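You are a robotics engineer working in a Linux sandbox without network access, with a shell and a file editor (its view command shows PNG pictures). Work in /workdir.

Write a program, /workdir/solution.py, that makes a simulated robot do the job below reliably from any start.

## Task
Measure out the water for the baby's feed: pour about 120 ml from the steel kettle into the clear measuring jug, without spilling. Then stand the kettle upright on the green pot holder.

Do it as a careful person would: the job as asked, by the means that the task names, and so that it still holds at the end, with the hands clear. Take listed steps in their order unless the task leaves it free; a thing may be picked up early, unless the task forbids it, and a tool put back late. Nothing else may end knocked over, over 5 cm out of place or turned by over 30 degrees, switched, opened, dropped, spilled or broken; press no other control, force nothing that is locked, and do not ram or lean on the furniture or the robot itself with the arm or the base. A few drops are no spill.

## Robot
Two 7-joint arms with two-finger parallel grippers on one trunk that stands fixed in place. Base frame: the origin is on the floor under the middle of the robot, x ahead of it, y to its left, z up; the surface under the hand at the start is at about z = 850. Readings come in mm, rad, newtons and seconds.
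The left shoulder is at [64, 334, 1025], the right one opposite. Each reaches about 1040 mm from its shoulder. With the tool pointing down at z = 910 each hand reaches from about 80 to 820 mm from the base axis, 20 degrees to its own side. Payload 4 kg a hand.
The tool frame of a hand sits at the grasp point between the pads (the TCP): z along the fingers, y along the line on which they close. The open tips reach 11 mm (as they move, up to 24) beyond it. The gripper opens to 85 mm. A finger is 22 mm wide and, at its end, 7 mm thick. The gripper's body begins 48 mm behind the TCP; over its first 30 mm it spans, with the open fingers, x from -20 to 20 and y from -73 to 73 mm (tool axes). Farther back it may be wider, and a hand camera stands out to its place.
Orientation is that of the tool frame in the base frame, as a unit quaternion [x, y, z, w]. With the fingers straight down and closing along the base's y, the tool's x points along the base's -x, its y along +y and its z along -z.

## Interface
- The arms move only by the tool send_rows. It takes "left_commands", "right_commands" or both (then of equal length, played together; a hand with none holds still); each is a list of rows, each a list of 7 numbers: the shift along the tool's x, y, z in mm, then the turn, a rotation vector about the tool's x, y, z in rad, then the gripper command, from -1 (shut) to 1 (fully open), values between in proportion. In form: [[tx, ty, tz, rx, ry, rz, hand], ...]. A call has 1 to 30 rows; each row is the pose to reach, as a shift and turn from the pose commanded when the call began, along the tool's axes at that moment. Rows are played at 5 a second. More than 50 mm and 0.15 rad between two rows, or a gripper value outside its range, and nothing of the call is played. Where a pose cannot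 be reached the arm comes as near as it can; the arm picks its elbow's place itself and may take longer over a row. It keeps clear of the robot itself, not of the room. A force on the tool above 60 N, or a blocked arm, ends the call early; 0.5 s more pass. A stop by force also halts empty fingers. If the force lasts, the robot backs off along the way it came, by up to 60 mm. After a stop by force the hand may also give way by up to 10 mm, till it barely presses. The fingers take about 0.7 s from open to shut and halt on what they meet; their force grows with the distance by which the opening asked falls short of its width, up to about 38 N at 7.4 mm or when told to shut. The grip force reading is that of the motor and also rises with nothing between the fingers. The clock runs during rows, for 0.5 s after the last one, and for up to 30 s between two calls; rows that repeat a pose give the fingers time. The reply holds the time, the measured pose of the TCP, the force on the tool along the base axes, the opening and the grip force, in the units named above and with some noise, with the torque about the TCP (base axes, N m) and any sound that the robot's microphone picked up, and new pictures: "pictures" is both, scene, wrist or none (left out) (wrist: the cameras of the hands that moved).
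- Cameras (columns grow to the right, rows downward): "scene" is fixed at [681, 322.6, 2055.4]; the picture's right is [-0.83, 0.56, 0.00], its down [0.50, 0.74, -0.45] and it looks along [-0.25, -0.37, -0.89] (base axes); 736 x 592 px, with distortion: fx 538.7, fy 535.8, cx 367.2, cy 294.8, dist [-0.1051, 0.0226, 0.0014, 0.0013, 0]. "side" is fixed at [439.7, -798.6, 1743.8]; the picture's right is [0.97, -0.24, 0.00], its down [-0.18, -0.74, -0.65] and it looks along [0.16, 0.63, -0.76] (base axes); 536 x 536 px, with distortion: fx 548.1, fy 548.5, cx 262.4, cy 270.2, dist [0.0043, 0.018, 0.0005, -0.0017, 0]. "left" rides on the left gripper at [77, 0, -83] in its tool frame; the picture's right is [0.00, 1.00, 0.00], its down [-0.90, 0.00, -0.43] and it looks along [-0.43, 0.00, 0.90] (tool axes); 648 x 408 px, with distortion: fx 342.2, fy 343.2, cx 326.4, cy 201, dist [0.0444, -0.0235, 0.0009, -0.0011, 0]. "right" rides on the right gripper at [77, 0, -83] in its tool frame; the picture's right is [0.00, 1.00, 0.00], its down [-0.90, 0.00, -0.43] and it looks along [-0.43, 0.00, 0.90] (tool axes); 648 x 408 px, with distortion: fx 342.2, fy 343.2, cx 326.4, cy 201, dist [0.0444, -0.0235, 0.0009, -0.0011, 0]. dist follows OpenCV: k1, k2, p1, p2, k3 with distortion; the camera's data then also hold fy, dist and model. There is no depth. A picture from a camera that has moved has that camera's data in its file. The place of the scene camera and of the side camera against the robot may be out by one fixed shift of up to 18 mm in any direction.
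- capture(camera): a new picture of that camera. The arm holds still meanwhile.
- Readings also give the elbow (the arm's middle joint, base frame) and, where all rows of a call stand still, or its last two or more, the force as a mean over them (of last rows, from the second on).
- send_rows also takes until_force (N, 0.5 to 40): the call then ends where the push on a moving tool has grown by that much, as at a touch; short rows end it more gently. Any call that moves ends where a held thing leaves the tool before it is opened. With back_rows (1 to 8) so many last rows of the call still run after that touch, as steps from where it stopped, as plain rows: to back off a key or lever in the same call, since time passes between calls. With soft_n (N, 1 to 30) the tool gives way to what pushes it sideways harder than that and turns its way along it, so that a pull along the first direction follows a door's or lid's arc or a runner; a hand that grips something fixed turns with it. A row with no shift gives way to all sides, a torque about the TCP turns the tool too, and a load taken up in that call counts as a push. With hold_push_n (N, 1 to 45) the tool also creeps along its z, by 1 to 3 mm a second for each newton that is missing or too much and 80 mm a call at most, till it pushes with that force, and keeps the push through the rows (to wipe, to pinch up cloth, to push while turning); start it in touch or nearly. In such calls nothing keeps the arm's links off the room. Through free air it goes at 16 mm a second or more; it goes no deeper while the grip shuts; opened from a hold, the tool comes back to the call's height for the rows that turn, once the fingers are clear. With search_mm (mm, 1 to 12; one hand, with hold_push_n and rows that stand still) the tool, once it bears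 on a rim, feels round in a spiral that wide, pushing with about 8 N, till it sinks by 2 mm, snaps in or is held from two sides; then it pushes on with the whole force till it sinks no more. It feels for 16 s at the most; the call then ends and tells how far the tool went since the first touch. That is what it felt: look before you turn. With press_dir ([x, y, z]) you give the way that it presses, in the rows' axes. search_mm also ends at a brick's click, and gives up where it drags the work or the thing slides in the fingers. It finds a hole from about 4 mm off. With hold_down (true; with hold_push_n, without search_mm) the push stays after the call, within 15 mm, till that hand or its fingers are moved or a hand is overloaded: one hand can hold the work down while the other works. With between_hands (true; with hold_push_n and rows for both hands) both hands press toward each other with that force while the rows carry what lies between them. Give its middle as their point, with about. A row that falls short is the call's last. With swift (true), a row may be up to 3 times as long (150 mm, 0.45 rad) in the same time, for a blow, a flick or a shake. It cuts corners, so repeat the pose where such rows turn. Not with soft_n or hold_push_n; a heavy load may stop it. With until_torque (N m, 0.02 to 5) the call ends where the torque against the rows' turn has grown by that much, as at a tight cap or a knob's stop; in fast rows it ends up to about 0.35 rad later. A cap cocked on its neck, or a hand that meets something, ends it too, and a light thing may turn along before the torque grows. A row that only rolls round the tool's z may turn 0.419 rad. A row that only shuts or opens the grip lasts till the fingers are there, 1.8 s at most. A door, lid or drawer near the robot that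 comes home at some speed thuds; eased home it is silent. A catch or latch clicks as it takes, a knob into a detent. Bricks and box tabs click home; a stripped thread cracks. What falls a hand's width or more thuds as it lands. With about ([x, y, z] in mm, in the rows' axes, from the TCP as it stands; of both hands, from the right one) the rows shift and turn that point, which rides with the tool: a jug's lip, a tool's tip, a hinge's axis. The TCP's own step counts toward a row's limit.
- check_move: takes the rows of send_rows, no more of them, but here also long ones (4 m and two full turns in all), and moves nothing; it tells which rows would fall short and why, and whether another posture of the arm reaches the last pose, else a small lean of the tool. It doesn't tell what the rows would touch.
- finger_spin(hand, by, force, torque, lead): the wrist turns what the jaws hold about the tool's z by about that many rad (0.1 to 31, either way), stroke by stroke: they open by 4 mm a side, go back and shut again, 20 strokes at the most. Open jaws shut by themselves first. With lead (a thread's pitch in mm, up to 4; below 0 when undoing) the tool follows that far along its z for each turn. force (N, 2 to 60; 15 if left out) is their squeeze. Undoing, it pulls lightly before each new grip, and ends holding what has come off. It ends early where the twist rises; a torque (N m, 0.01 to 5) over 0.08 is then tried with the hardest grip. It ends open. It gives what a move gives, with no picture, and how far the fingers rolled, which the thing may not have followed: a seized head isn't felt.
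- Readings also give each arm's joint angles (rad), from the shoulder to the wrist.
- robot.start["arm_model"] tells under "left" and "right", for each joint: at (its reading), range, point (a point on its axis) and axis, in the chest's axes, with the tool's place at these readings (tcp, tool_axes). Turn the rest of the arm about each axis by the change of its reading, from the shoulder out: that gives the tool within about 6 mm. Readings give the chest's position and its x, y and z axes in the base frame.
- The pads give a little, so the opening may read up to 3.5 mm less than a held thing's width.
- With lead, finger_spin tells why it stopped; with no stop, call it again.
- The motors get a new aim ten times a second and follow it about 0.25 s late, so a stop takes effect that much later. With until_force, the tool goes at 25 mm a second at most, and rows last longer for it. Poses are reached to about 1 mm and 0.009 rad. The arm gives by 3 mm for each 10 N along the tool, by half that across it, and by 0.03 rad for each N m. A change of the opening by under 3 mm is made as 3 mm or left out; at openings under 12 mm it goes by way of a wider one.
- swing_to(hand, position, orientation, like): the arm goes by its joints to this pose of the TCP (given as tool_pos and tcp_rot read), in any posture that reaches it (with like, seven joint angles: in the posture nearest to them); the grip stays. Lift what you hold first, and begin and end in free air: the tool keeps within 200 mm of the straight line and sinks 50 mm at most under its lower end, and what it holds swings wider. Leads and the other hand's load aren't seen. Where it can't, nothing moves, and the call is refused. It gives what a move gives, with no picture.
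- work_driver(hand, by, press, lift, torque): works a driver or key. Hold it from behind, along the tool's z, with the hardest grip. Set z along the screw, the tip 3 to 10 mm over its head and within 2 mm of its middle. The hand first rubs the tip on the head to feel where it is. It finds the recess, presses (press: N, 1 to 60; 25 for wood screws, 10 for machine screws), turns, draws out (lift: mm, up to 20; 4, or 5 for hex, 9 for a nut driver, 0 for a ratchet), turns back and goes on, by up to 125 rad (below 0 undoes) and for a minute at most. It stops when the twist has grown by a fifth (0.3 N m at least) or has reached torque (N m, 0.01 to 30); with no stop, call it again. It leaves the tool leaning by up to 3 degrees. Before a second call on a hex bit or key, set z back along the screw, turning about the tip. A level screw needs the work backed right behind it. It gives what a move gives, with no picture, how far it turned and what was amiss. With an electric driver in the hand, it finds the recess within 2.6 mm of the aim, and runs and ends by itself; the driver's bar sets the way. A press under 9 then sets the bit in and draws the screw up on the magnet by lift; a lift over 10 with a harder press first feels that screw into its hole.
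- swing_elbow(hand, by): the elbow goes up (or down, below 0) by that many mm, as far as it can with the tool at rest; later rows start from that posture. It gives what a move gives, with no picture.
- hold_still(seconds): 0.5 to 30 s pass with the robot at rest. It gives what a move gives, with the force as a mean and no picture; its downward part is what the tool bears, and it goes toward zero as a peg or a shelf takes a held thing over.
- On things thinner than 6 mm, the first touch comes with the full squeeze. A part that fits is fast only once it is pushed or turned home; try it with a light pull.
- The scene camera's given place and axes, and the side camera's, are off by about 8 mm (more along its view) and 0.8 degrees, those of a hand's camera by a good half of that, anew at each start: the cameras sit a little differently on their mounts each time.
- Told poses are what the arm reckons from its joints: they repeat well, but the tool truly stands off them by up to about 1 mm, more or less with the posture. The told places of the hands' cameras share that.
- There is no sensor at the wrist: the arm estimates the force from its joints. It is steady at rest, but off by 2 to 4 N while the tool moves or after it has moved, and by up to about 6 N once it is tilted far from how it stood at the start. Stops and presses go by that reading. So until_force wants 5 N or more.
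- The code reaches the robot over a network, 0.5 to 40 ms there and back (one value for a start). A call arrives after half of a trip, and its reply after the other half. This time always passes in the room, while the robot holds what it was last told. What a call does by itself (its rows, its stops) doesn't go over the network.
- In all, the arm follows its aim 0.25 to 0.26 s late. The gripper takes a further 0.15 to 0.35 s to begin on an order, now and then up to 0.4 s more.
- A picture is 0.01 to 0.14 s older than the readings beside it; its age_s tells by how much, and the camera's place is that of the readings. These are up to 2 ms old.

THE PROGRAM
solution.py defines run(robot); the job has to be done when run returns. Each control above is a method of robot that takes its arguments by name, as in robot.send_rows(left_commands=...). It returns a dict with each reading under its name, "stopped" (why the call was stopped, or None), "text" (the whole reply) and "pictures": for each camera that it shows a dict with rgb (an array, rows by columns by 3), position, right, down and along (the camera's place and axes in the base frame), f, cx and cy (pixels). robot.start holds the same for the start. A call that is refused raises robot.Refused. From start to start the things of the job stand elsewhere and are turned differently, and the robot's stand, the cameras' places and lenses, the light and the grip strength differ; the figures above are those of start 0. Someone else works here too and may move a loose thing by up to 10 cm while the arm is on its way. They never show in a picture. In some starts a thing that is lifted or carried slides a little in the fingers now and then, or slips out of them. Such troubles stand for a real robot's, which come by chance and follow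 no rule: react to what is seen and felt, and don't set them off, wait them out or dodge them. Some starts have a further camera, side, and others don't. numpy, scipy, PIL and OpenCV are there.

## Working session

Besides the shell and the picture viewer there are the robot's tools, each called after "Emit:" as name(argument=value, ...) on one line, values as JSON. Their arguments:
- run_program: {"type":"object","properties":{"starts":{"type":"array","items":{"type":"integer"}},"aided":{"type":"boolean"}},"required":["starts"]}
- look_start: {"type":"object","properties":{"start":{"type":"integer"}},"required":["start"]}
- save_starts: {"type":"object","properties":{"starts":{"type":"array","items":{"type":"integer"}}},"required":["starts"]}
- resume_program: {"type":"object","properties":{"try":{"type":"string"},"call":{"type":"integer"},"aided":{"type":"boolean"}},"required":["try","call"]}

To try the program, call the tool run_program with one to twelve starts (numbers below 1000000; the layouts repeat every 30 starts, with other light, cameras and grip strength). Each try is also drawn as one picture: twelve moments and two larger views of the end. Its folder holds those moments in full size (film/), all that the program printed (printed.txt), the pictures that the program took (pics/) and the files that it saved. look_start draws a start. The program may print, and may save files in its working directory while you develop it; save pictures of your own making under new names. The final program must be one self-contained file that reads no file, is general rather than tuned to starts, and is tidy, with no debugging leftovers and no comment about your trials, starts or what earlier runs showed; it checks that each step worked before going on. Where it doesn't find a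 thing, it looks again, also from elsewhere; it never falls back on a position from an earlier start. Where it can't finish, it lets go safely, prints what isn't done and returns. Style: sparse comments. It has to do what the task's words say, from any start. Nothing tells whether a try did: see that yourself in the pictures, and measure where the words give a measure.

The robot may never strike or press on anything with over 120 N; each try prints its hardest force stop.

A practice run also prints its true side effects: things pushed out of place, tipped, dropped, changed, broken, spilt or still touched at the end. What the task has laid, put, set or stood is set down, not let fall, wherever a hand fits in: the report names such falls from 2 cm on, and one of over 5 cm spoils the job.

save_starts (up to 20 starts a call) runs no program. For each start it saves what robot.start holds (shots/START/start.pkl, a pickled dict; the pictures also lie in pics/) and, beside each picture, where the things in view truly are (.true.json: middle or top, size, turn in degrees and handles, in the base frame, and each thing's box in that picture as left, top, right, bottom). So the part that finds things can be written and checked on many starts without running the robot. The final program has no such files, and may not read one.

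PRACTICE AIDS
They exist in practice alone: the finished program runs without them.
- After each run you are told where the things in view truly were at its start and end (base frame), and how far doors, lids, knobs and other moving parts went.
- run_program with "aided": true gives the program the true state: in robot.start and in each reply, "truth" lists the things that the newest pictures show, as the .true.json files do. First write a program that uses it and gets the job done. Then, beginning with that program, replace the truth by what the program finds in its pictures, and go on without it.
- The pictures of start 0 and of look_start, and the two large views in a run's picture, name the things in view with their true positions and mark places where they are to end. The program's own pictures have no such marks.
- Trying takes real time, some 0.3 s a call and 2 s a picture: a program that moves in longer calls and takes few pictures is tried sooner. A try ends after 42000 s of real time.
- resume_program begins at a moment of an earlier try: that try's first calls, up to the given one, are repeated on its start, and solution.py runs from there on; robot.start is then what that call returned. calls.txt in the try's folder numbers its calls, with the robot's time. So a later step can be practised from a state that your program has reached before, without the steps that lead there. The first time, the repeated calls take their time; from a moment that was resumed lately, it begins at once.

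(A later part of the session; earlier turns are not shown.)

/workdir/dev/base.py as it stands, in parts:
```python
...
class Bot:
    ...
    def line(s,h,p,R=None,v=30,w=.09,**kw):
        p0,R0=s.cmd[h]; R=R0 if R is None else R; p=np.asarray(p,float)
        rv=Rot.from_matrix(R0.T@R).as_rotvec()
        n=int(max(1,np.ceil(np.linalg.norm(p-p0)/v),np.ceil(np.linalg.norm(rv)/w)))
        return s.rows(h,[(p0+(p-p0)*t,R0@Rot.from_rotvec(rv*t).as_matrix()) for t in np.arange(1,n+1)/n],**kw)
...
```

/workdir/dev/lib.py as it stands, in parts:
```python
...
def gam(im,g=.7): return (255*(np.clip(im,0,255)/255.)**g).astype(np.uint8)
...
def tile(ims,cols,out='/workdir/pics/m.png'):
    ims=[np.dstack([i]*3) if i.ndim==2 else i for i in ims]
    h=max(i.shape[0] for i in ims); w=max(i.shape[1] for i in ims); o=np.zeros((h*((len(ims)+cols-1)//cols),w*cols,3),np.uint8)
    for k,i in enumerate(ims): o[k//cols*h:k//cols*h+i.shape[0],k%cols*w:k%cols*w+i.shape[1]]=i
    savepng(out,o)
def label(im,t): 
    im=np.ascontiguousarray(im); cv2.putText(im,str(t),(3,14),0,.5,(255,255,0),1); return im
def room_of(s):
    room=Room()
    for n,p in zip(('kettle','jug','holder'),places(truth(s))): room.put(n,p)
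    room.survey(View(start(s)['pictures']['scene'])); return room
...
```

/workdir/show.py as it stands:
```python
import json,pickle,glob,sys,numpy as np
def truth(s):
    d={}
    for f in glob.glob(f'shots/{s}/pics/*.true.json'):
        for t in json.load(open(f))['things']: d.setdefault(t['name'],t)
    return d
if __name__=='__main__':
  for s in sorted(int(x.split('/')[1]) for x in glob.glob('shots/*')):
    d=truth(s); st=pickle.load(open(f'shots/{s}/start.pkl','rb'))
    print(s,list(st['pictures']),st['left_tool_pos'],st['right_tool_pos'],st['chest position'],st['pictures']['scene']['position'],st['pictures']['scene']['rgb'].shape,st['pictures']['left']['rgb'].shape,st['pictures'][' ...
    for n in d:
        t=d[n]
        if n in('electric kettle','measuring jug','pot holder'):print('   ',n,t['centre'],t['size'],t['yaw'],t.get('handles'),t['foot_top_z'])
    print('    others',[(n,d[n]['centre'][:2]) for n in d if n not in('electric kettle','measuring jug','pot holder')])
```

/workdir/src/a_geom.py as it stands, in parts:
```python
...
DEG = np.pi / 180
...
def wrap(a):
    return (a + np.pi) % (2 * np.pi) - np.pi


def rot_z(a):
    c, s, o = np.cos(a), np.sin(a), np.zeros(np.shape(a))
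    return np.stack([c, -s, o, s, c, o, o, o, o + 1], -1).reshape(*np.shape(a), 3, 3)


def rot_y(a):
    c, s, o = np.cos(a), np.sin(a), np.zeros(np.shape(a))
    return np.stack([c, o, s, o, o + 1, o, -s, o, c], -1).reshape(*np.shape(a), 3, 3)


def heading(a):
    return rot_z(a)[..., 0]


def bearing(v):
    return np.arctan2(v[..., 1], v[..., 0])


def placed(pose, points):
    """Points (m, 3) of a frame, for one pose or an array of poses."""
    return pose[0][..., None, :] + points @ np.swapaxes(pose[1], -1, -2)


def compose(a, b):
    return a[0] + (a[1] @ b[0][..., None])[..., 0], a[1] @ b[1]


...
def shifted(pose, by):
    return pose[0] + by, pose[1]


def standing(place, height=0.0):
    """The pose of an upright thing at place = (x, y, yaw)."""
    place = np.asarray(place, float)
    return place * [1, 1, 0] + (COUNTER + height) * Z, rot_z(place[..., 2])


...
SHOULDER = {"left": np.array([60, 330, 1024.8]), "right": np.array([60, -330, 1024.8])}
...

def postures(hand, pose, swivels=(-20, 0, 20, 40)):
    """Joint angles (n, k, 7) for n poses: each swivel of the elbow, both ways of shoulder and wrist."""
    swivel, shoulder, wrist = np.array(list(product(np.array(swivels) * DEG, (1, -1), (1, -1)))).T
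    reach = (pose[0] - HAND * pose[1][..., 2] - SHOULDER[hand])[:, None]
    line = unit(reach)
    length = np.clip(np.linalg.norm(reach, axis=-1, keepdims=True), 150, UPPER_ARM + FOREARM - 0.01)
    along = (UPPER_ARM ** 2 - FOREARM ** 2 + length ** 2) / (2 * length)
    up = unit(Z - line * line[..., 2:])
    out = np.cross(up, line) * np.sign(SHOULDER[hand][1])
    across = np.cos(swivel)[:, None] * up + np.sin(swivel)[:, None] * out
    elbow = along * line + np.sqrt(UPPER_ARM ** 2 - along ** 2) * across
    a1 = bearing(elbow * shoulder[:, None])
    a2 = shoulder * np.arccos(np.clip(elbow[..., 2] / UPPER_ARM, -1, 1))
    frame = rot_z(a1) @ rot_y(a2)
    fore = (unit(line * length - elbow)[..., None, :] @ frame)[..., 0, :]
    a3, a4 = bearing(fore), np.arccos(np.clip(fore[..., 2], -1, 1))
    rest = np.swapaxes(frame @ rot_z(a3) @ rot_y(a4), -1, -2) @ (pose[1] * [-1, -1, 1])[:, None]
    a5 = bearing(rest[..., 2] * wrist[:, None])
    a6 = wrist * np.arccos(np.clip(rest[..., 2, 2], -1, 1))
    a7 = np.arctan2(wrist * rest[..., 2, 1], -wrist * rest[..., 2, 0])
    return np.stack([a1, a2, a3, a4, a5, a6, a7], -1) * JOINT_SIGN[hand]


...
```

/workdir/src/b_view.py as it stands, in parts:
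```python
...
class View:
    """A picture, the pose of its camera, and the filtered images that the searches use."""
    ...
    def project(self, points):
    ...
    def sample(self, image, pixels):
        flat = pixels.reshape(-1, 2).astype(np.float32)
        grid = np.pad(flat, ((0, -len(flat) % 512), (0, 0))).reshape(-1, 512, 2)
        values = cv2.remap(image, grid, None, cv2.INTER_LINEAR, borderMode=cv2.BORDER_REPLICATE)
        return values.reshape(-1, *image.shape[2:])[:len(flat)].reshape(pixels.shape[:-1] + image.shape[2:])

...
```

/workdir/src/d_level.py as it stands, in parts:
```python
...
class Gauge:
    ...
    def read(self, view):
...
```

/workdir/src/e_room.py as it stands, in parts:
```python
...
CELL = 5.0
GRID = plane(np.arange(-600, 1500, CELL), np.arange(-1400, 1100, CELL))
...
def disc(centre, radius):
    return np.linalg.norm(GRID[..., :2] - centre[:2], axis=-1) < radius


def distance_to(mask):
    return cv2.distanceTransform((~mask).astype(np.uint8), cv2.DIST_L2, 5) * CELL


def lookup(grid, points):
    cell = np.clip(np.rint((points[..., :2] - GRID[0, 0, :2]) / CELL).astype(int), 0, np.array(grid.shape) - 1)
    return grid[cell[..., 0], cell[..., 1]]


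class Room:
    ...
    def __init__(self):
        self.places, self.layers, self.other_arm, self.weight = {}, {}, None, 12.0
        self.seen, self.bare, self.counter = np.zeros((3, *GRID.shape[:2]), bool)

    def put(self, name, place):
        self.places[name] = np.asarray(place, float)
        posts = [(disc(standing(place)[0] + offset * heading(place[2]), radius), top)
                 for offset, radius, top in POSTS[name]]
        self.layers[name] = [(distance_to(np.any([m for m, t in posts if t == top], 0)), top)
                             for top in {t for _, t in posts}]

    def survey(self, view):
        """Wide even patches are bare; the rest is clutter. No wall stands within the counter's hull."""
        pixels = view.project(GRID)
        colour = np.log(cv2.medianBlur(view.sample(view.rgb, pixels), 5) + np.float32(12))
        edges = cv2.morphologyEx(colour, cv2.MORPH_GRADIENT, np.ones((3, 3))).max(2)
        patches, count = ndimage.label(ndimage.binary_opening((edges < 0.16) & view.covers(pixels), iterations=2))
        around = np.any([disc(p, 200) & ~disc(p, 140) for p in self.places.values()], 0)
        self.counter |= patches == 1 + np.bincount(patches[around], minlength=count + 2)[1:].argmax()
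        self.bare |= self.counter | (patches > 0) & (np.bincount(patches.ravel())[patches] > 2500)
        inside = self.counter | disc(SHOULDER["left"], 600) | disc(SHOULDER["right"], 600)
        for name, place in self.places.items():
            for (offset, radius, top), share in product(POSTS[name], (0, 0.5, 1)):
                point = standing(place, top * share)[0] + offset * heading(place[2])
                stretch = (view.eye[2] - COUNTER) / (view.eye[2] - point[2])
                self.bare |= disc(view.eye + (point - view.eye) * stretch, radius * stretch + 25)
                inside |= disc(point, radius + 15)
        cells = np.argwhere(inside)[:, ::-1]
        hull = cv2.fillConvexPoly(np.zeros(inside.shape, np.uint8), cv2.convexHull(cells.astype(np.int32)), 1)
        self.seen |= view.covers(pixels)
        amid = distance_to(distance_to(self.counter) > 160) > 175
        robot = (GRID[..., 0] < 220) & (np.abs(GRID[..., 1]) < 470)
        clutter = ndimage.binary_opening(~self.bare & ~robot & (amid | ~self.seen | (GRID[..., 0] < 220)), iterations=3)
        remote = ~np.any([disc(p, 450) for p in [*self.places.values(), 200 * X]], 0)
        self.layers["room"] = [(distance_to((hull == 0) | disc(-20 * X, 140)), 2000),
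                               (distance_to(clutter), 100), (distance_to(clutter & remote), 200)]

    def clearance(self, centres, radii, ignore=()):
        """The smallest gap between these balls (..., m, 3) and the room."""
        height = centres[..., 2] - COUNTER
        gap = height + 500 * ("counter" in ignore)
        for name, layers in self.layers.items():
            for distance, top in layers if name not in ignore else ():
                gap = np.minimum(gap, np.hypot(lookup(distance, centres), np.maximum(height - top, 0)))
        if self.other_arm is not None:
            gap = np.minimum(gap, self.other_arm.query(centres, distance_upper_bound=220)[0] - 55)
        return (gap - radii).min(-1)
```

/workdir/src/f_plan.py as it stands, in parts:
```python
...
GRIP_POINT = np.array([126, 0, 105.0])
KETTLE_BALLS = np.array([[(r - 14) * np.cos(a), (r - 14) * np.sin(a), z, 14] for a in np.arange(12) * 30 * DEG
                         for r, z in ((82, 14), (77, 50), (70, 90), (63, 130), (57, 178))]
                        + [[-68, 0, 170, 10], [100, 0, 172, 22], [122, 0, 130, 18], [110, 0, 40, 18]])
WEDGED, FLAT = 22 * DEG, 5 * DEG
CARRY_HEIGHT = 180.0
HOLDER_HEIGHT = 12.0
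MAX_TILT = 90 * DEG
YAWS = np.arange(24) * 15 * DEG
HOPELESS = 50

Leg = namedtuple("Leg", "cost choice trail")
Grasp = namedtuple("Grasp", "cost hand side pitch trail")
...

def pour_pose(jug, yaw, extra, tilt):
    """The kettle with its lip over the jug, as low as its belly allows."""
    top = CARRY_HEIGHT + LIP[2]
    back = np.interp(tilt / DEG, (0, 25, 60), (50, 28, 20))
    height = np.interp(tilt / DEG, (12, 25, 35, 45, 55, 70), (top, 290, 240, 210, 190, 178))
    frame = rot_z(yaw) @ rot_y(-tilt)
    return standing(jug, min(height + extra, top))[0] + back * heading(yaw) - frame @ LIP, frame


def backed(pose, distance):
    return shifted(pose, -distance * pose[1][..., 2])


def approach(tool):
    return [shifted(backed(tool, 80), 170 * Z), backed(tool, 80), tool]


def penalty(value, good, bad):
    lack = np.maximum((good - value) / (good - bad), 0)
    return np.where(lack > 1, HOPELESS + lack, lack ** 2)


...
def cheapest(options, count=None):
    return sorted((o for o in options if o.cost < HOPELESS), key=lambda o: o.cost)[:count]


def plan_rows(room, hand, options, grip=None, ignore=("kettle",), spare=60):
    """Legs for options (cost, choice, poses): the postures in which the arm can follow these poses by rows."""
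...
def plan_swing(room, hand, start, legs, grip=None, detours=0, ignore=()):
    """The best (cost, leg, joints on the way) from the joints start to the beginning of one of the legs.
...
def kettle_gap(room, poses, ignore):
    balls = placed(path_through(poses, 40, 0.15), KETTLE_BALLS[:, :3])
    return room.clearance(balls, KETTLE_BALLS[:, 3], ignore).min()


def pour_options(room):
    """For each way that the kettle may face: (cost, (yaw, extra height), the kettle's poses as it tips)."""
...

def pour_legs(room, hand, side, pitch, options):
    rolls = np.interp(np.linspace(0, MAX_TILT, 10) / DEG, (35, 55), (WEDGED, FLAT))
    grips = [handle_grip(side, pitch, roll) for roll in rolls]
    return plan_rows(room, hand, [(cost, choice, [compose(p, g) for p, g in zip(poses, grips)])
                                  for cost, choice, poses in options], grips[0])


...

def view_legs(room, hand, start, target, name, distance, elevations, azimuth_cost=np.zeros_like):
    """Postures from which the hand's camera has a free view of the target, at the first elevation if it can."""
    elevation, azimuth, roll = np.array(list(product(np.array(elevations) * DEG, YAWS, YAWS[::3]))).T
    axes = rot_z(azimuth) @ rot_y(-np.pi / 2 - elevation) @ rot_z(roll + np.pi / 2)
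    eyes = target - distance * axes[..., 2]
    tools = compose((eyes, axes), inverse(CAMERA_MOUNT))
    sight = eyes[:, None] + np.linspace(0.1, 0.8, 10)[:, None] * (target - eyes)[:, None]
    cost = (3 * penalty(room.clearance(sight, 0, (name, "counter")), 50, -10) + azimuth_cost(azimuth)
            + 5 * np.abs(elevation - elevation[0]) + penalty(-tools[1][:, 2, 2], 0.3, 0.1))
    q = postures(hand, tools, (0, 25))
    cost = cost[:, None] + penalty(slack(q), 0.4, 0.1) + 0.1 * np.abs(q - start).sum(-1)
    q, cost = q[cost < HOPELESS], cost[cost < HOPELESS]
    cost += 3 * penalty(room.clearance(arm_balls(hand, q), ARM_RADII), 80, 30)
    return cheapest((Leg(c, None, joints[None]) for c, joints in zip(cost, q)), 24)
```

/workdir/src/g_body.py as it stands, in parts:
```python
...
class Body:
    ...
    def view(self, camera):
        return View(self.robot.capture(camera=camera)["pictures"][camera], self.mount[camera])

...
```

```bash
cd /workdir && python3 - <<'E'
s=open('src/a_geom.py').read()
s=s.replace('swivels=(-20, 0, 20, 40)','swivels=(-40, -15, 15, 40)')
open('src/a_geom.py','w').write(s)

s=open('src/e_room.py').read()
s=s.replace('''        remote = ~np.any''','''        self.footing = distance_to(~ndimage.binary_fill_holes(distance_to(distance_to(self.counter | taken) > 60) > 60))
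        remote = ~np.any''')
s=s.replace('''        for name, place in self.places.items():
            for (offset''','''        taken = np.any([disc(place, 70) for place in self.places.values()], 0)
        for name, place in self.places.items():
            for (offset''')
s=s.replace('''        self.seen, self.bare,''','''        self.footing = np.zeros(GRID.shape[:2])
        self.seen, self.bare,''')
open('src/e_room.py','w').write(s)

s=open('src/f_plan.py').read()
a=s.index('Leg = namedtuple'); b=s.index('def pour_pose')
s=s[:a]+'''HAND_CHANGE = 3
PITCHES = np.array([12, 22, 32]) * DEG

Leg = namedtuple("Leg", "cost choice trail")
Hold = namedtuple("Hold", "hand side pitch")


def handle_grip(hold, roll=WEDGED):
    """The tool in the kettle's frame: one finger through the handle, the jaws rolled so that they wedge on it."""
    along = np.array([0, hold.side * np.cos(hold.pitch), -np.sin(hold.pitch)])
    square = np.column_stack([np.cross(hold.side * X, along), hold.side * X, along])
    return GRIP_POINT, rot_y(FLAT) @ square @ rot_z(hold.side * (roll - FLAT))


def pinch_grip(lean):
    """The jaws across the handle, from above or behind: enough to slide the kettle, not to lift it."""
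    along, across = np.array([np.sin(lean), 0, -np.cos(lean)]), -np.sign(lean) * Y
    point = np.array([85, 0, 176.0] if lean > -50 * DEG else [122, 0, 120.0])
    return point, np.column_stack([np.cross(across, along), across, along])


'''+s[b:]
a=s.index('def approach'); b=s.index('def penalty')
s=s[:a]+'''def approach(kettle, grip):
    """The tool's way to this grip; the first pose has the kettle in the camera's view."""
    if abs(grip[1][1, 2]) > 0.5:
        steps = shifted(backed(grip, 125), 165 * Z - 70 * X), backed(grip, 75), grip
    else:
        steps = backed(grip, 150), backed(grip, 50), grip
    return [compose(kettle, step) for step in steps]


'''+s[b:]
a=s.index('def pour_legs'); b=s.index('def view_legs')
s=s[:a]+'''def pour_legs(room, hold, options):
    rolls = np.interp(np.linspace(0, MAX_TILT, 10) / DEG, (35, 55), (WEDGED, FLAT))
    grips = [handle_grip(hold, roll) for roll in rolls]
    return plan_rows(room, hold.hand, [(cost, choice, [compose(p, g) for p, g in zip(poses, grips)])
                                       for cost, choice, poses in options], grips[0])


def take_legs(room, hold, places):
    """Legs that take hold of the kettle at one of these places and lift it."""
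    grip = handle_grip(hold)
    return plan_rows(room, hold.hand, [
        (3 * hold.pitch, place, [*approach(standing(place), grip), compose(standing(place, CARRY_HEIGHT), grip)])
        for place in places], grip, spare=40)


def landing_legs(room, hold, spots, height):
    """Legs that set the kettle down at one of the spots (cost, place) and take the hand away."""
    grip, options = handle_grip(hold), []
    for cost, place in spots:
        above, down = standing(place, CARRY_HEIGHT), standing(place, height)
        gap = kettle_gap(room, [above, down], ("kettle", "holder", "counter"))
        options.append((cost + penalty(gap, 20, -15), place, [compose(above, grip), *approach(down, grip)[::-1]]))
    return plan_rows(room, hold.hand, options, grip, spare=40)


def holder_legs(room, hold):
    spots = [(0, (*room.places["holder"][:2], yaw)) for yaw in YAWS]
    return landing_legs(room, hold, spots, HOLDER_HEIGHT)


def errands(room, pouring):
    """For each hold that can go on with the job: the cost of that, its pouring legs and its landing legs."""
    options, found = pour_options(room) if pouring else None, {}
    for hold in map(Hold._make, product(SHOULDER, (1, -1), PITCHES)):
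        landings = holder_legs(room, hold)[:40]
        pours = pour_legs(room, hold, options)[:40] if pouring else []
        cost = landings[0].cost if landings else HOPELESS
        if pouring:
            cost = min(cost, HAND_CHANGE) + (pours[0].cost if pours else HOPELESS)
        if cost < HOPELESS:
            found[hold] = cost, pours, landings
    return found


def plan_grasp(room, pouring):
    """Legs that take the kettle where it stands, with the hold as their choice and what follows counted in."""
    legs = []
    for hold, (_, pours, landings) in errands(room, pouring).items():
        grip = handle_grip(hold)
        for take in take_legs(room, hold, [room.places["kettle"]])[:5]:
            cost, leg, _ = plan_swing(room, hold.hand, take.trail[-1], pours or landings, grip, 0, ("kettle",))
            if pours and leg:
                cost += min(plan_swing(room, hold.hand, leg.trail[0], landings, grip, 0, ("kettle",))[0], HAND_CHANGE + 1)
            legs.append(Leg(take.cost + cost, hold, take.trail))
    return cheapest(legs)


def free_for_kettle(room, places):
    """The cost of standing the kettle at each of these places (n, 3)."""
    gap = room.clearance(placed(standing(places), KETTLE_BALLS[:, :3]), KETTLE_BALLS[:, 3], ("kettle", "counter"))
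    return penalty(gap, 50, 12) + penalty(lookup(room.footing, places), 140, 85)


def handy_spots(room, places, pouring):
    """Those places, as (cost, place), from which some hand can take the kettle and go on with the job."""
    places = places[free_for_kettle(room, places) < HOPELESS]
    places = np.random.default_rng(0).permutation(places)[:300]
    best = {}
    for hold, (later, _, _) in errands(room, pouring).items():
        for leg in take_legs(room, hold, list(map(tuple, places))) if hold.pitch == PITCHES[1] else ():
            best[leg.choice] = min(best.get(leg.choice, HOPELESS), leg.cost + later)
    return sorted((cost + free_for_kettle(room, np.array(place)), place) for place, cost in best.items())


def staging_legs(room, hold, pouring):
    """Legs that stand the kettle on the bare counter, where the other hand can take it over."""
    points = GRID[::10, ::10, :2].reshape(-1, 2)
    points = points[np.all([np.linalg.norm(points - s[:2], axis=1) < 820 for s in SHOULDER.values()], 0)]
    places = np.array([(*point, yaw) for point in points for yaw in YAWS])
    places = places[np.abs(wrap(places[:, 2] - bearing(places))) > 80 * DEG]
    return landing_legs(room, hold, handy_spots(room, places, pouring)[:150], 0)


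def slide(start, goal):
    """The kettle's poses as it slides and turns from one place to another."""
    change = np.subtract(goal, start)
    return [standing(start + t * change) for t in np.linspace(0, 1, 2 + int(abs(change[2]) / 0.3))]


def plan_tow(room, pouring):
    """Legs that slide the kettle to where it can be lifted, with (hand, grip, place) as their choice."""
    start = room.places["kettle"]
    shifts = [distance * heading(bearing(-start) + aside * DEG) for distance, aside in
              [(0, 0), *product((70, 140, 210), (-70, -35, 0, 35, 70))]]
    places = np.array([start + shift + turn * DEG * Z for shift in shifts for turn in range(-120, 121, 20)])
    spots = []
    for cost, place in handy_spots(room, places, pouring):
        poses = slide(start, place)
        gap = min(kettle_gap(room, poses[:1] * 2, ("kettle", "counter")), 20)
        cost += penalty(kettle_gap(room, poses, ("kettle", "counter")) - gap, 0, -8)
        spots.append((cost + np.linalg.norm((place - start) / [250, 250, 3]), place, poses))
    legs = []
    for hand, lean in product(SHOULDER, np.array([45, 25, -10, -35, -65]) * DEG):
        grip = pinch_grip(lean)
        legs += plan_rows(room, hand, [
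            (cost, (hand, grip, place), [*approach(poses[0], grip), *[compose(pose, grip) for pose in poses[1:]],
                                         *approach(poses[-1], grip)[1::-1]])
            for cost, place, poses in sorted(spots, key=lambda spot: spot[0])[:60]], spare=40)
    return cheapest(legs)


'''+s[b:]
open('src/f_plan.py','w').write(s)
E
cat > /tmp/pl.py <<'E'
exec(open('/workdir/dev/lib.py').read())
for s in map(int,sys.argv[1:]):
    room=room_of(s); t=time.time(); o='%2d K %s %d:'%(s,room.places['kettle'][:2].round(),room.places['kettle'][2]/DEG)
    def g(p):
        global o
        W=plan_grasp(room,p)
        if W: o+=' take %.1f %s%+d p%d;'%(W[0].cost,W[0].choice.hand,W[0].choice.side,round(W[0].choice.pitch/DEG))
        return W
    W=g(True)
    if not W:
        T=plan_tow(room,True)
        if not T: print(o,'NO TOW'); continue
        h,grip,place=T[0].choice; o+=' TOW %.1f %s lean %d to %s %d;'%(T[0].cost,h,np.arcsin(grip[1][0,2])/DEG,np.round(place[:2]),place[2]/DEG)
        room.put('kettle',place); W=g(True)
        if not W: print(o,'NO TAKE'); continue
    hold=W[0].choice
    L=holder_legs(room,hold)
    if L: o+=' land %.1f'%L[0].cost
    else:
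        S=staging_legs(room,hold,False)
        if not S: print(o,'NO STAGE'); continue
        o+=' STAGE %.1f %s %d;'%(S[0].cost,np.round(S[0].choice[:2]),S[0].choice[2]/DEG); room.put('kettle',S[0].choice)
        if not g(False): o+=' NO TAKE'
    print(o,'t %.0f'%(time.time()-t),flush=True)
E
export OMP_NUM_THREADS=1; (python3 /tmp/pl.py $(seq 0 14) > /tmp/o1 2>&1 &  python3 /tmp/pl.py $(seq 15 29) > /tmp/o2 2>&1; wait); cat /tmp/o1 /tmp/o2
```

```text
 0 K [ 722. -319.] -14: TOW 2.1 right lean 45 to [ 658. -291.] -33; take 2.5 right+1 p22; land 0.7 t 7
 1 K [ 875. -273.] -102: take 5.8 right+1 p12; STAGE 1.6 [600. 200.] 285; take 0.7 left+1 p12; t 4
 2 K [ 730. -326.] 67: take 5.3 right-1 p12; STAGE 1.3 [ 600. -150.] 180; take 1.5 left+1 p12; t 4
 3 K [ 850. -333.] -157: TOW 4.1 right lean -35 to [ 655. -257.] -177; take 4.2 left+1 p32; land 0.0 t 8
 4 K [ 654. -280.] 74: take 3.3 right-1 p12; land 0.8 t 2
 5 K [ 785. -275.] 153: take 4.2 right-1 p22; land 1.5 t 2
 6 K [ 829. -161.] -23: TOW 3.5 right lean 45 to [ 720. -341.] 57; take 3.2 right-1 p12; land 1.3 t 7
 7 K [1013. -334.] -143: TOW 5.2 right lean -65 to [ 812. -395.] -123; take 5.4 right+1 p12; STAGE 1.6 [600. 150.] 285; take 0.8 left+1 p12; t 8
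 8 K [ 897. -273.] -85: take 7.7 right+1 p12; STAGE 3.1 [ 700. -150.] 225; take 2.7 left+1 p12; t 3
 9 K [ 735. -265.] -162: take 6.8 right+1 p22; STAGE 2.3 [ 650. -150.] 225; take 2.0 left+1 p22; t 4
10 K [ 660. -149.] -86: take 7.8 right+1 p32; STAGE 2.5 [ 650. -150.] 225; take 2.1 left+1 p12; t 4
11 K [ 795. -200.] 63: TOW 3.5 right lean 45 to [ 659. -165.] 83; take 3.7 left-1 p12; land 0.0 t 8
12 K [ 795. -336.] -19: TOW 2.0 right lean 45 to [ 731. -309.] -58; take 2.5 right+1 p22; land 0.5 t 7
13 K [ 731. -269.] -130: take 5.9 right+1 p22; land 2.9 t 2
14 K [ 674. -410.] -52: take 5.7 right+1 p22; land 1.2 t 2
15 K [ 548. -956.] -173: take 3.3 right+1 p12; land 0.0 t 3
16 K [ 460. -899.] -121: take 2.3 right+1 p12; land 0.0 t 3
17 K [ 939. -244.] -118: take 7.5 right+1 p12; STAGE 2.8 [ 650. -200.] 210; take 1.7 left+1 p12; t 3
18 K [ 742. -261.] -121: take 5.5 right+1 p12; STAGE 5.3 [ 650. -200.] 225; take 3.3 left+1 p12; t 3
19 K [ 587. -852.] 52: take 2.5 right-1 p22; land 0.0 t 2
20 K [ 726. -309.] 180: TOW 2.3 right lean -35 to [ 726. -309.] 160; take 3.4 right-1 p22; land 0.7 t 7
21 K [ 709. -330.] -7: TOW 2.9 right lean 25 to [ 518. -241.] 12; take 3.0 left-1 p22; land 0.0 t 7
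22 K [ 644. -212.] 116: NO TOW
23 K [ 742. -225.] 170: take 5.8 right-1 p22; STAGE 1.4 [ 600. -150.] 180; take 1.6 left+1 p12; t 4
24 K [ 771. -310.] -119: take 2.8 right+1 p22; land 0.6 t 2
25 K [ 966. -169.] -121: TOW 8.2 right lean -65 to [ 759. -133.] -101; take 5.6 right+1 p12; STAGE 2.7 [ 650. -200.] 210; take 1.9 left+1 p12; t 8
26 K [ 606. -283.] -155: take 4.5 left+1 p22; land 0.0 t 2
27 K [ 805. -317.] 175: TOW 2.1 right lean -35 to [ 805. -317.] 155; take 3.7 right-1 p12; land 0.1 t 7
28 K [ 718. -369.] 180: TOW 2.1 right lean -10 to [ 620. -183.] 180; take 2.7 left+1 p22; land 0.0 t 8
29 K [ 855. -316.] -105: take 6.0 right+1 p12; NO STAGE
```

```bash
cd /workdir && cat > /tmp/d.py <<'E'
exec(open('/workdir/dev/lib.py').read())
for s in map(int,sys.argv[1:]):
    room=room_of(s); print(s)
    for hold,(c,pours,landings) in errands(room,True).items():
        T=take_legs(room,hold,[room.places['kettle']])
        if T:
            print('  ',hold.hand,hold.side,round(hold.pitch/DEG),'later %.1f'%c,'take',[round(float(t.cost),1) for t in T],len(pours),len(landings),[round(float(plan_swing(room,hold.hand,t.trail[-1],pours,handle_grip(hold),0,('kettle',))[0]),1) for t in T[:5]],round(float(plan_swing(room,hold.hand,T[0].trail[-1],pours,handle_grip(hold),6,('kettle',))[0]),1))
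            print('      ',T[0].trail[-1],pours[0].trail[0],pours[0].choice)
E
python3 /tmp/d.py 20 22 28 3 27
cat > /tmp/f.py <<'E'
exec(open('/workdir/dev/lib.py').read())
ims=[]
for s in range(30):
    room=room_of(s); im=np.zeros(GRID.shape[:2]+(3,),np.uint8)
    v=View(start(s)['pictures']['scene']); im=gam(v.sample(v.rgb,v.project(GRID)),.6)//2
    im[room.footing>0]+=np.uint8([0,40,0]); im[room.footing>85]+=np.uint8([0,50,0]); im[room.layers['room'][1][0]==0]+=np.uint8([120,0,0]); im[room.layers['room'][0][0]==0]+=np.uint8([0,0,80])
    ims.append(label(im[120:370,40:420][::-1,::-1].copy(),s))
tile(ims,5)
E
python3 /tmp/f.py
```

```text
20
22
28
3
27
```

View /workdir/pics/m.png

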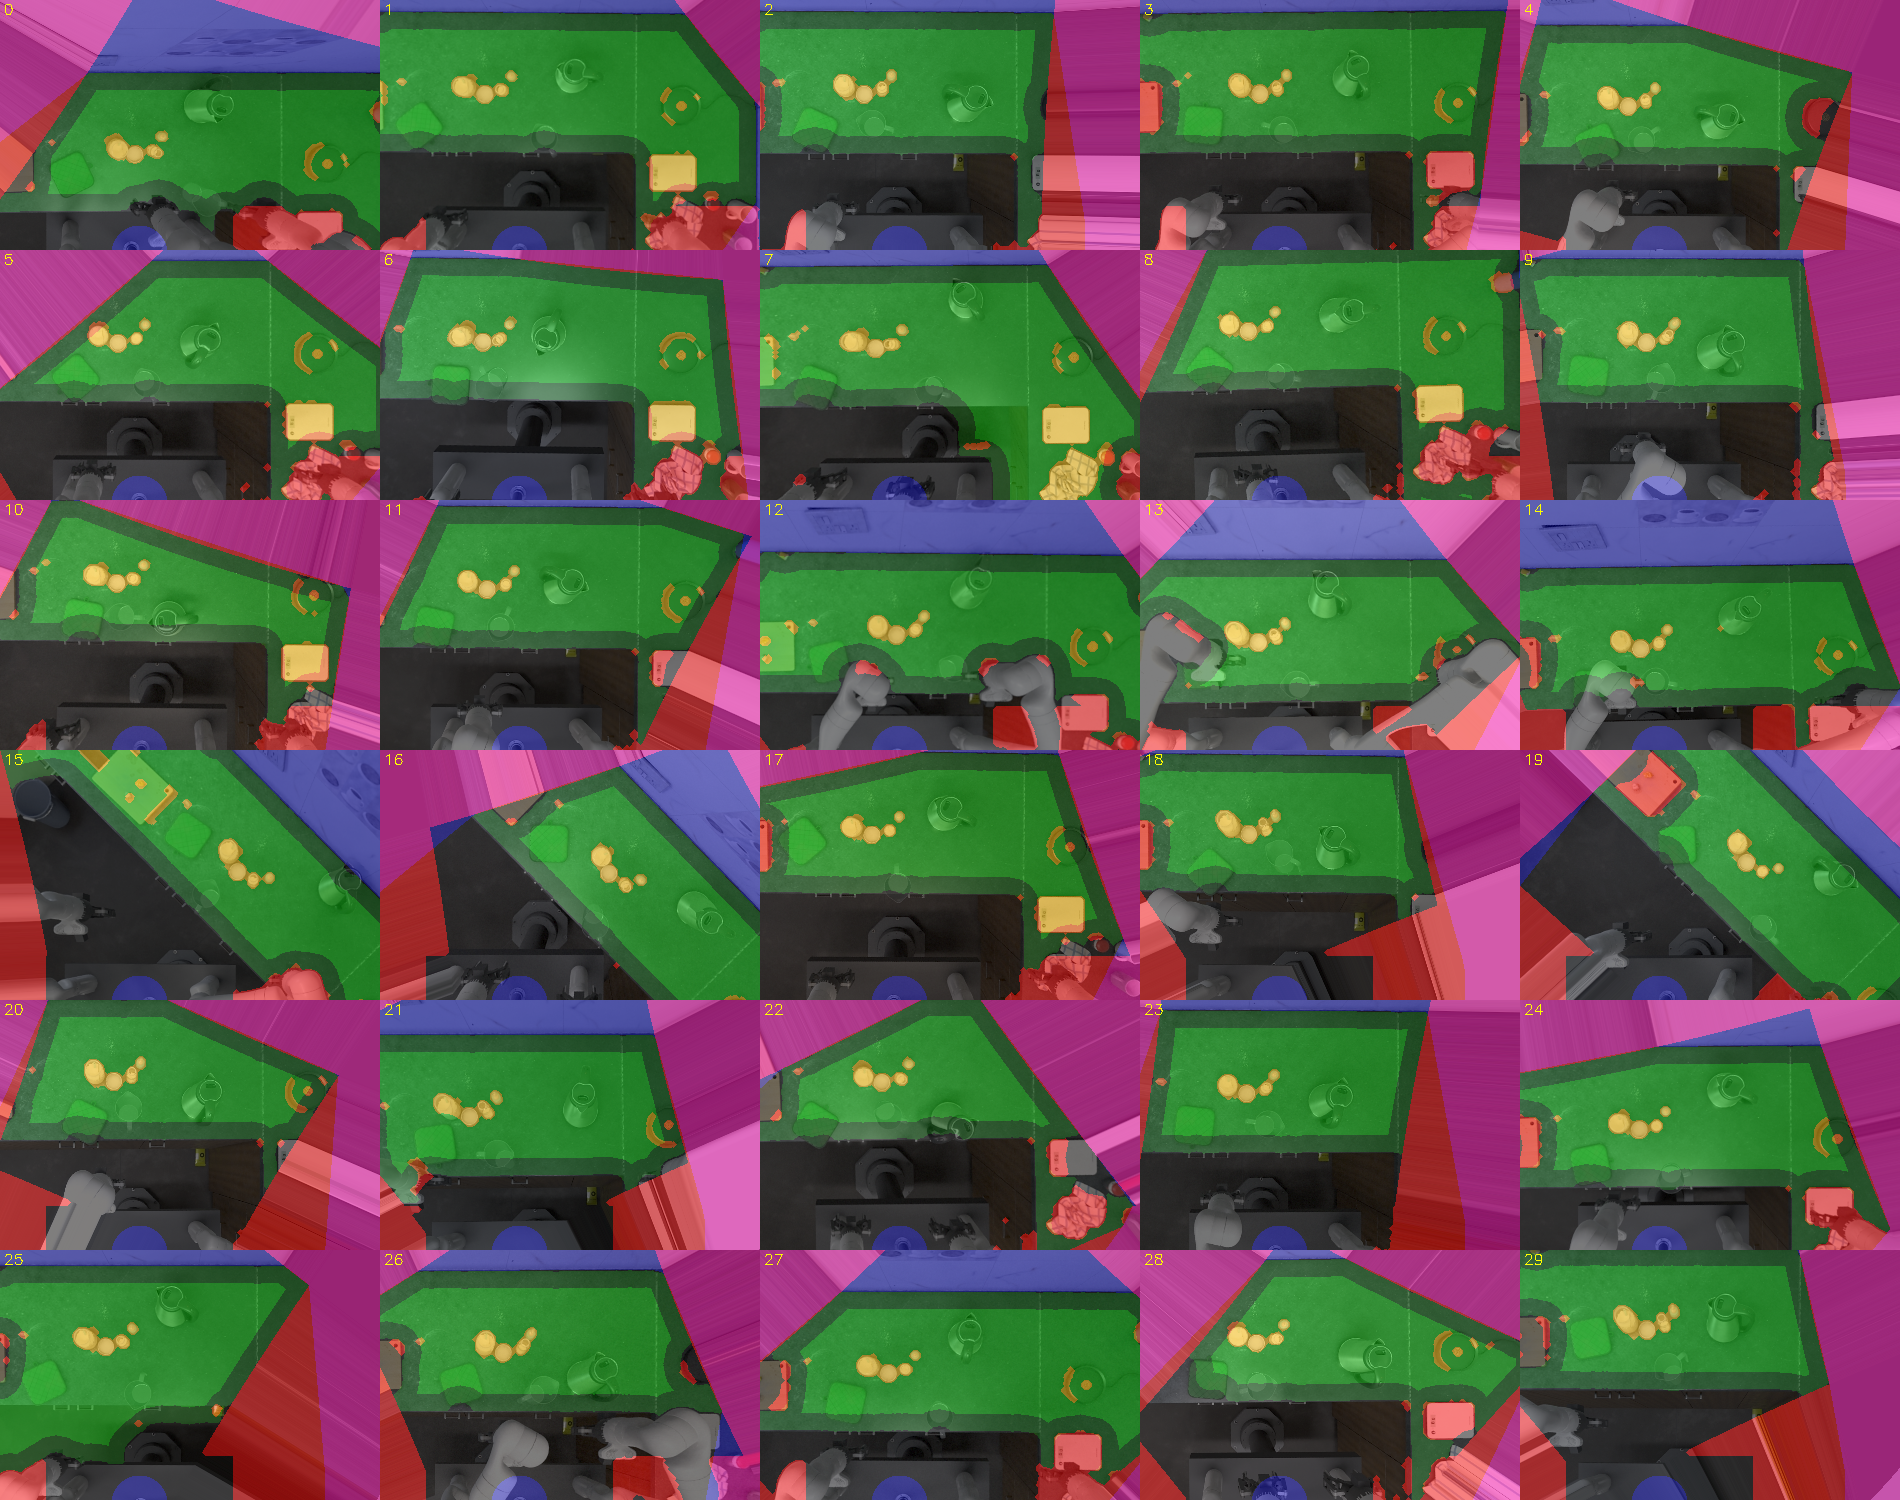

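```bash
cd /workdir && python3 - <<'E'
s=open('src/e_room.py').read()
s=s.replace('''        self.footing = distance_to(~ndimage.binary_fill_holes(distance_to(distance_to(self.counter | taken) > 60) > 60))
''','''        top = ndimage.binary_fill_holes(distance_to(distance_to(self.counter | taken) > 60) > 60)
        self.footing = np.minimum(distance_to(~top), self.behind_edge((edges > 0.16) & (distance_to(self.counter) < 20)))
''')
s=s.replace('''    def clearance(''','''    def behind_edge(self, border):
        """How far each cell lies behind the counter's front: the longest straight border between robot and things."""
        lines = []
        for normal in heading(np.arange(-90, 90, 0.5) * DEG):
            nearest = min(place @ normal for place in self.places.values())
            votes = np.histogram(GRID[border] @ normal, nearest + np.arange(-350, -20, CELL))[0]
            votes = np.convolve(votes, [1, 1, 1], "same")
            lines.append((votes.max(), nearest - 350 + CELL * votes.argmax(), normal))
        _, offset, normal = max(lines, key=lambda line: line[0])
        return GRID @ normal - offset

    def clearance(''')
open('src/e_room.py','w').write(s)
s=open('src/f_plan.py').read()
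s=s.replace("shifted(backed(grip, 125), 165 * Z - 70 * X), backed(grip, 75), grip","shifted(backed(grip, 75), 165 * Z), backed(grip, 75), grip")
open('src/f_plan.py','w').write(s)
E
python3 /tmp/f.py; export OMP_NUM_THREADS=1; (python3 /tmp/pl.py $(seq 0 14) > /tmp/o1 2>&1 &  python3 /tmp/pl.py $(seq 15 29) > /tmp/o2 2>&1; wait); cat /tmp/o1 /tmp/o2
```

```text
 0 K [ 722. -319.] -14: TOW 2.1 right lean 45 to [ 658. -291.] -33; take 2.5 right+1 p22; land 0.7 t 6
 1 K [ 875. -273.] -102: take 5.8 right+1 p12; STAGE 1.5 [600. 150.] 270; take 0.7 left+1 p12; t 4
 2 K [ 730. -326.] 67: take 5.3 right-1 p12; STAGE 1.3 [ 650. -100.] 195; take 1.6 left+1 p12; t 4
 3 K [ 850. -333.] -157: take 6.4 right+1 p22; STAGE 2.4 [ 650. -200.] 210; take 1.3 left+1 p12; t 3
 4 K [ 654. -280.] 74: take 3.2 right-1 p12; land 0.6 t 2
 5 K [ 785. -275.] 153: take 4.1 right-1 p22; land 1.4 t 2
 6 K [ 829. -161.] -23: TOW 3.2 right lean 45 to [ 720. -341.] 57; take 3.1 right-1 p12; land 1.2 t 6
 7 K [1013. -334.] -143: TOW 5.2 right lean -65 to [ 812. -395.] -123; take 5.3 right+1 p12; STAGE 1.6 [600. 150.] 285; take 0.8 left+1 p12; t 8
 8 K [ 897. -273.] -85: take 7.8 right+1 p12; STAGE 2.8 [ 700. -150.] 225; take 2.7 left+1 p12; t 3
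 9 K [ 735. -265.] -162: take 6.0 right+1 p22; STAGE 1.8 [ 650. -150.] 225; take 1.8 left+1 p12; t 4
10 K [ 660. -149.] -86: take 7.9 right+1 p32; STAGE 2.2 [ 650. -150.] 225; take 2.1 left+1 p12; t 3
11 K [ 795. -200.] 63: TOW 3.5 right lean 45 to [ 591. -148.] 103; take 2.2 left-1 p12; land 0.0 t 7
12 K [ 795. -336.] -19: TOW 2.1 right lean 45 to [ 731. -309.] -58; take 2.5 right+1 p22; land 0.5 t 6
13 K [ 731. -269.] -130: take 4.5 right+1 p22; land 1.6 t 2
14 K [ 674. -410.] -52: take 5.6 right+1 p22; land 1.2 t 2
15 K [ 548. -956.] -173: take 2.9 right+1 p12; land 0.0 t 2
16 K [ 460. -899.] -121: take 2.4 right+1 p12; land 0.0 t 2
17 K [ 939. -244.] -118: take 9.8 right+1 p22; STAGE 2.5 [ 650. -200.] 210; take 1.6 left+1 p12; t 3
18 K [ 742. -261.] -121: take 5.5 right+1 p12; STAGE 4.1 [ 650. -200.] 195; take 2.1 left+1 p12; t 3
19 K [ 587. -852.] 52: take 2.5 right-1 p22; land 0.0 t 2
20 K [ 726. -309.] 180: take 3.8 right-1 p22; land 0.7 t 2
21 K [ 709. -330.] -7: TOW 2.9 right lean 25 to [ 604. -148.] 32; take 2.8 left-1 p22; land 0.0 t 7
22 K [ 644. -212.] 116: take 7.9 right-1 p32; STAGE 1.4 [ 700. -150.] 180; take 1.8 left+1 p12; t 3
23 K [ 742. -225.] 170: take 5.7 right-1 p22; STAGE 1.4 [ 600. -150.] 195; take 1.7 left+1 p12; t 4
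24 K [ 771. -310.] -119: take 2.2 right+1 p22; land 0.0 t 2
25 K [ 966. -169.] -121: TOW 8.2 right lean -65 to [ 759. -133.] -101; take 5.5 right+1 p12; STAGE 2.5 [ 650. -200.] 210; take 1.7 left+1 p12; t 7
26 K [ 606. -283.] -155: take 4.2 left+1 p22; land 0.0 t 2
27 K [ 805. -317.] 175: take 8.5 right-1 p32; land 0.0 t 2
28 K [ 718. -369.] 180: take 6.2 right+1 p22; STAGE 1.3 [ 650. -100.] 225; take 1.5 left+1 p12; t 4
29 K [ 855. -316.] -105: take 5.9 right+1 p12; NO STAGE
```

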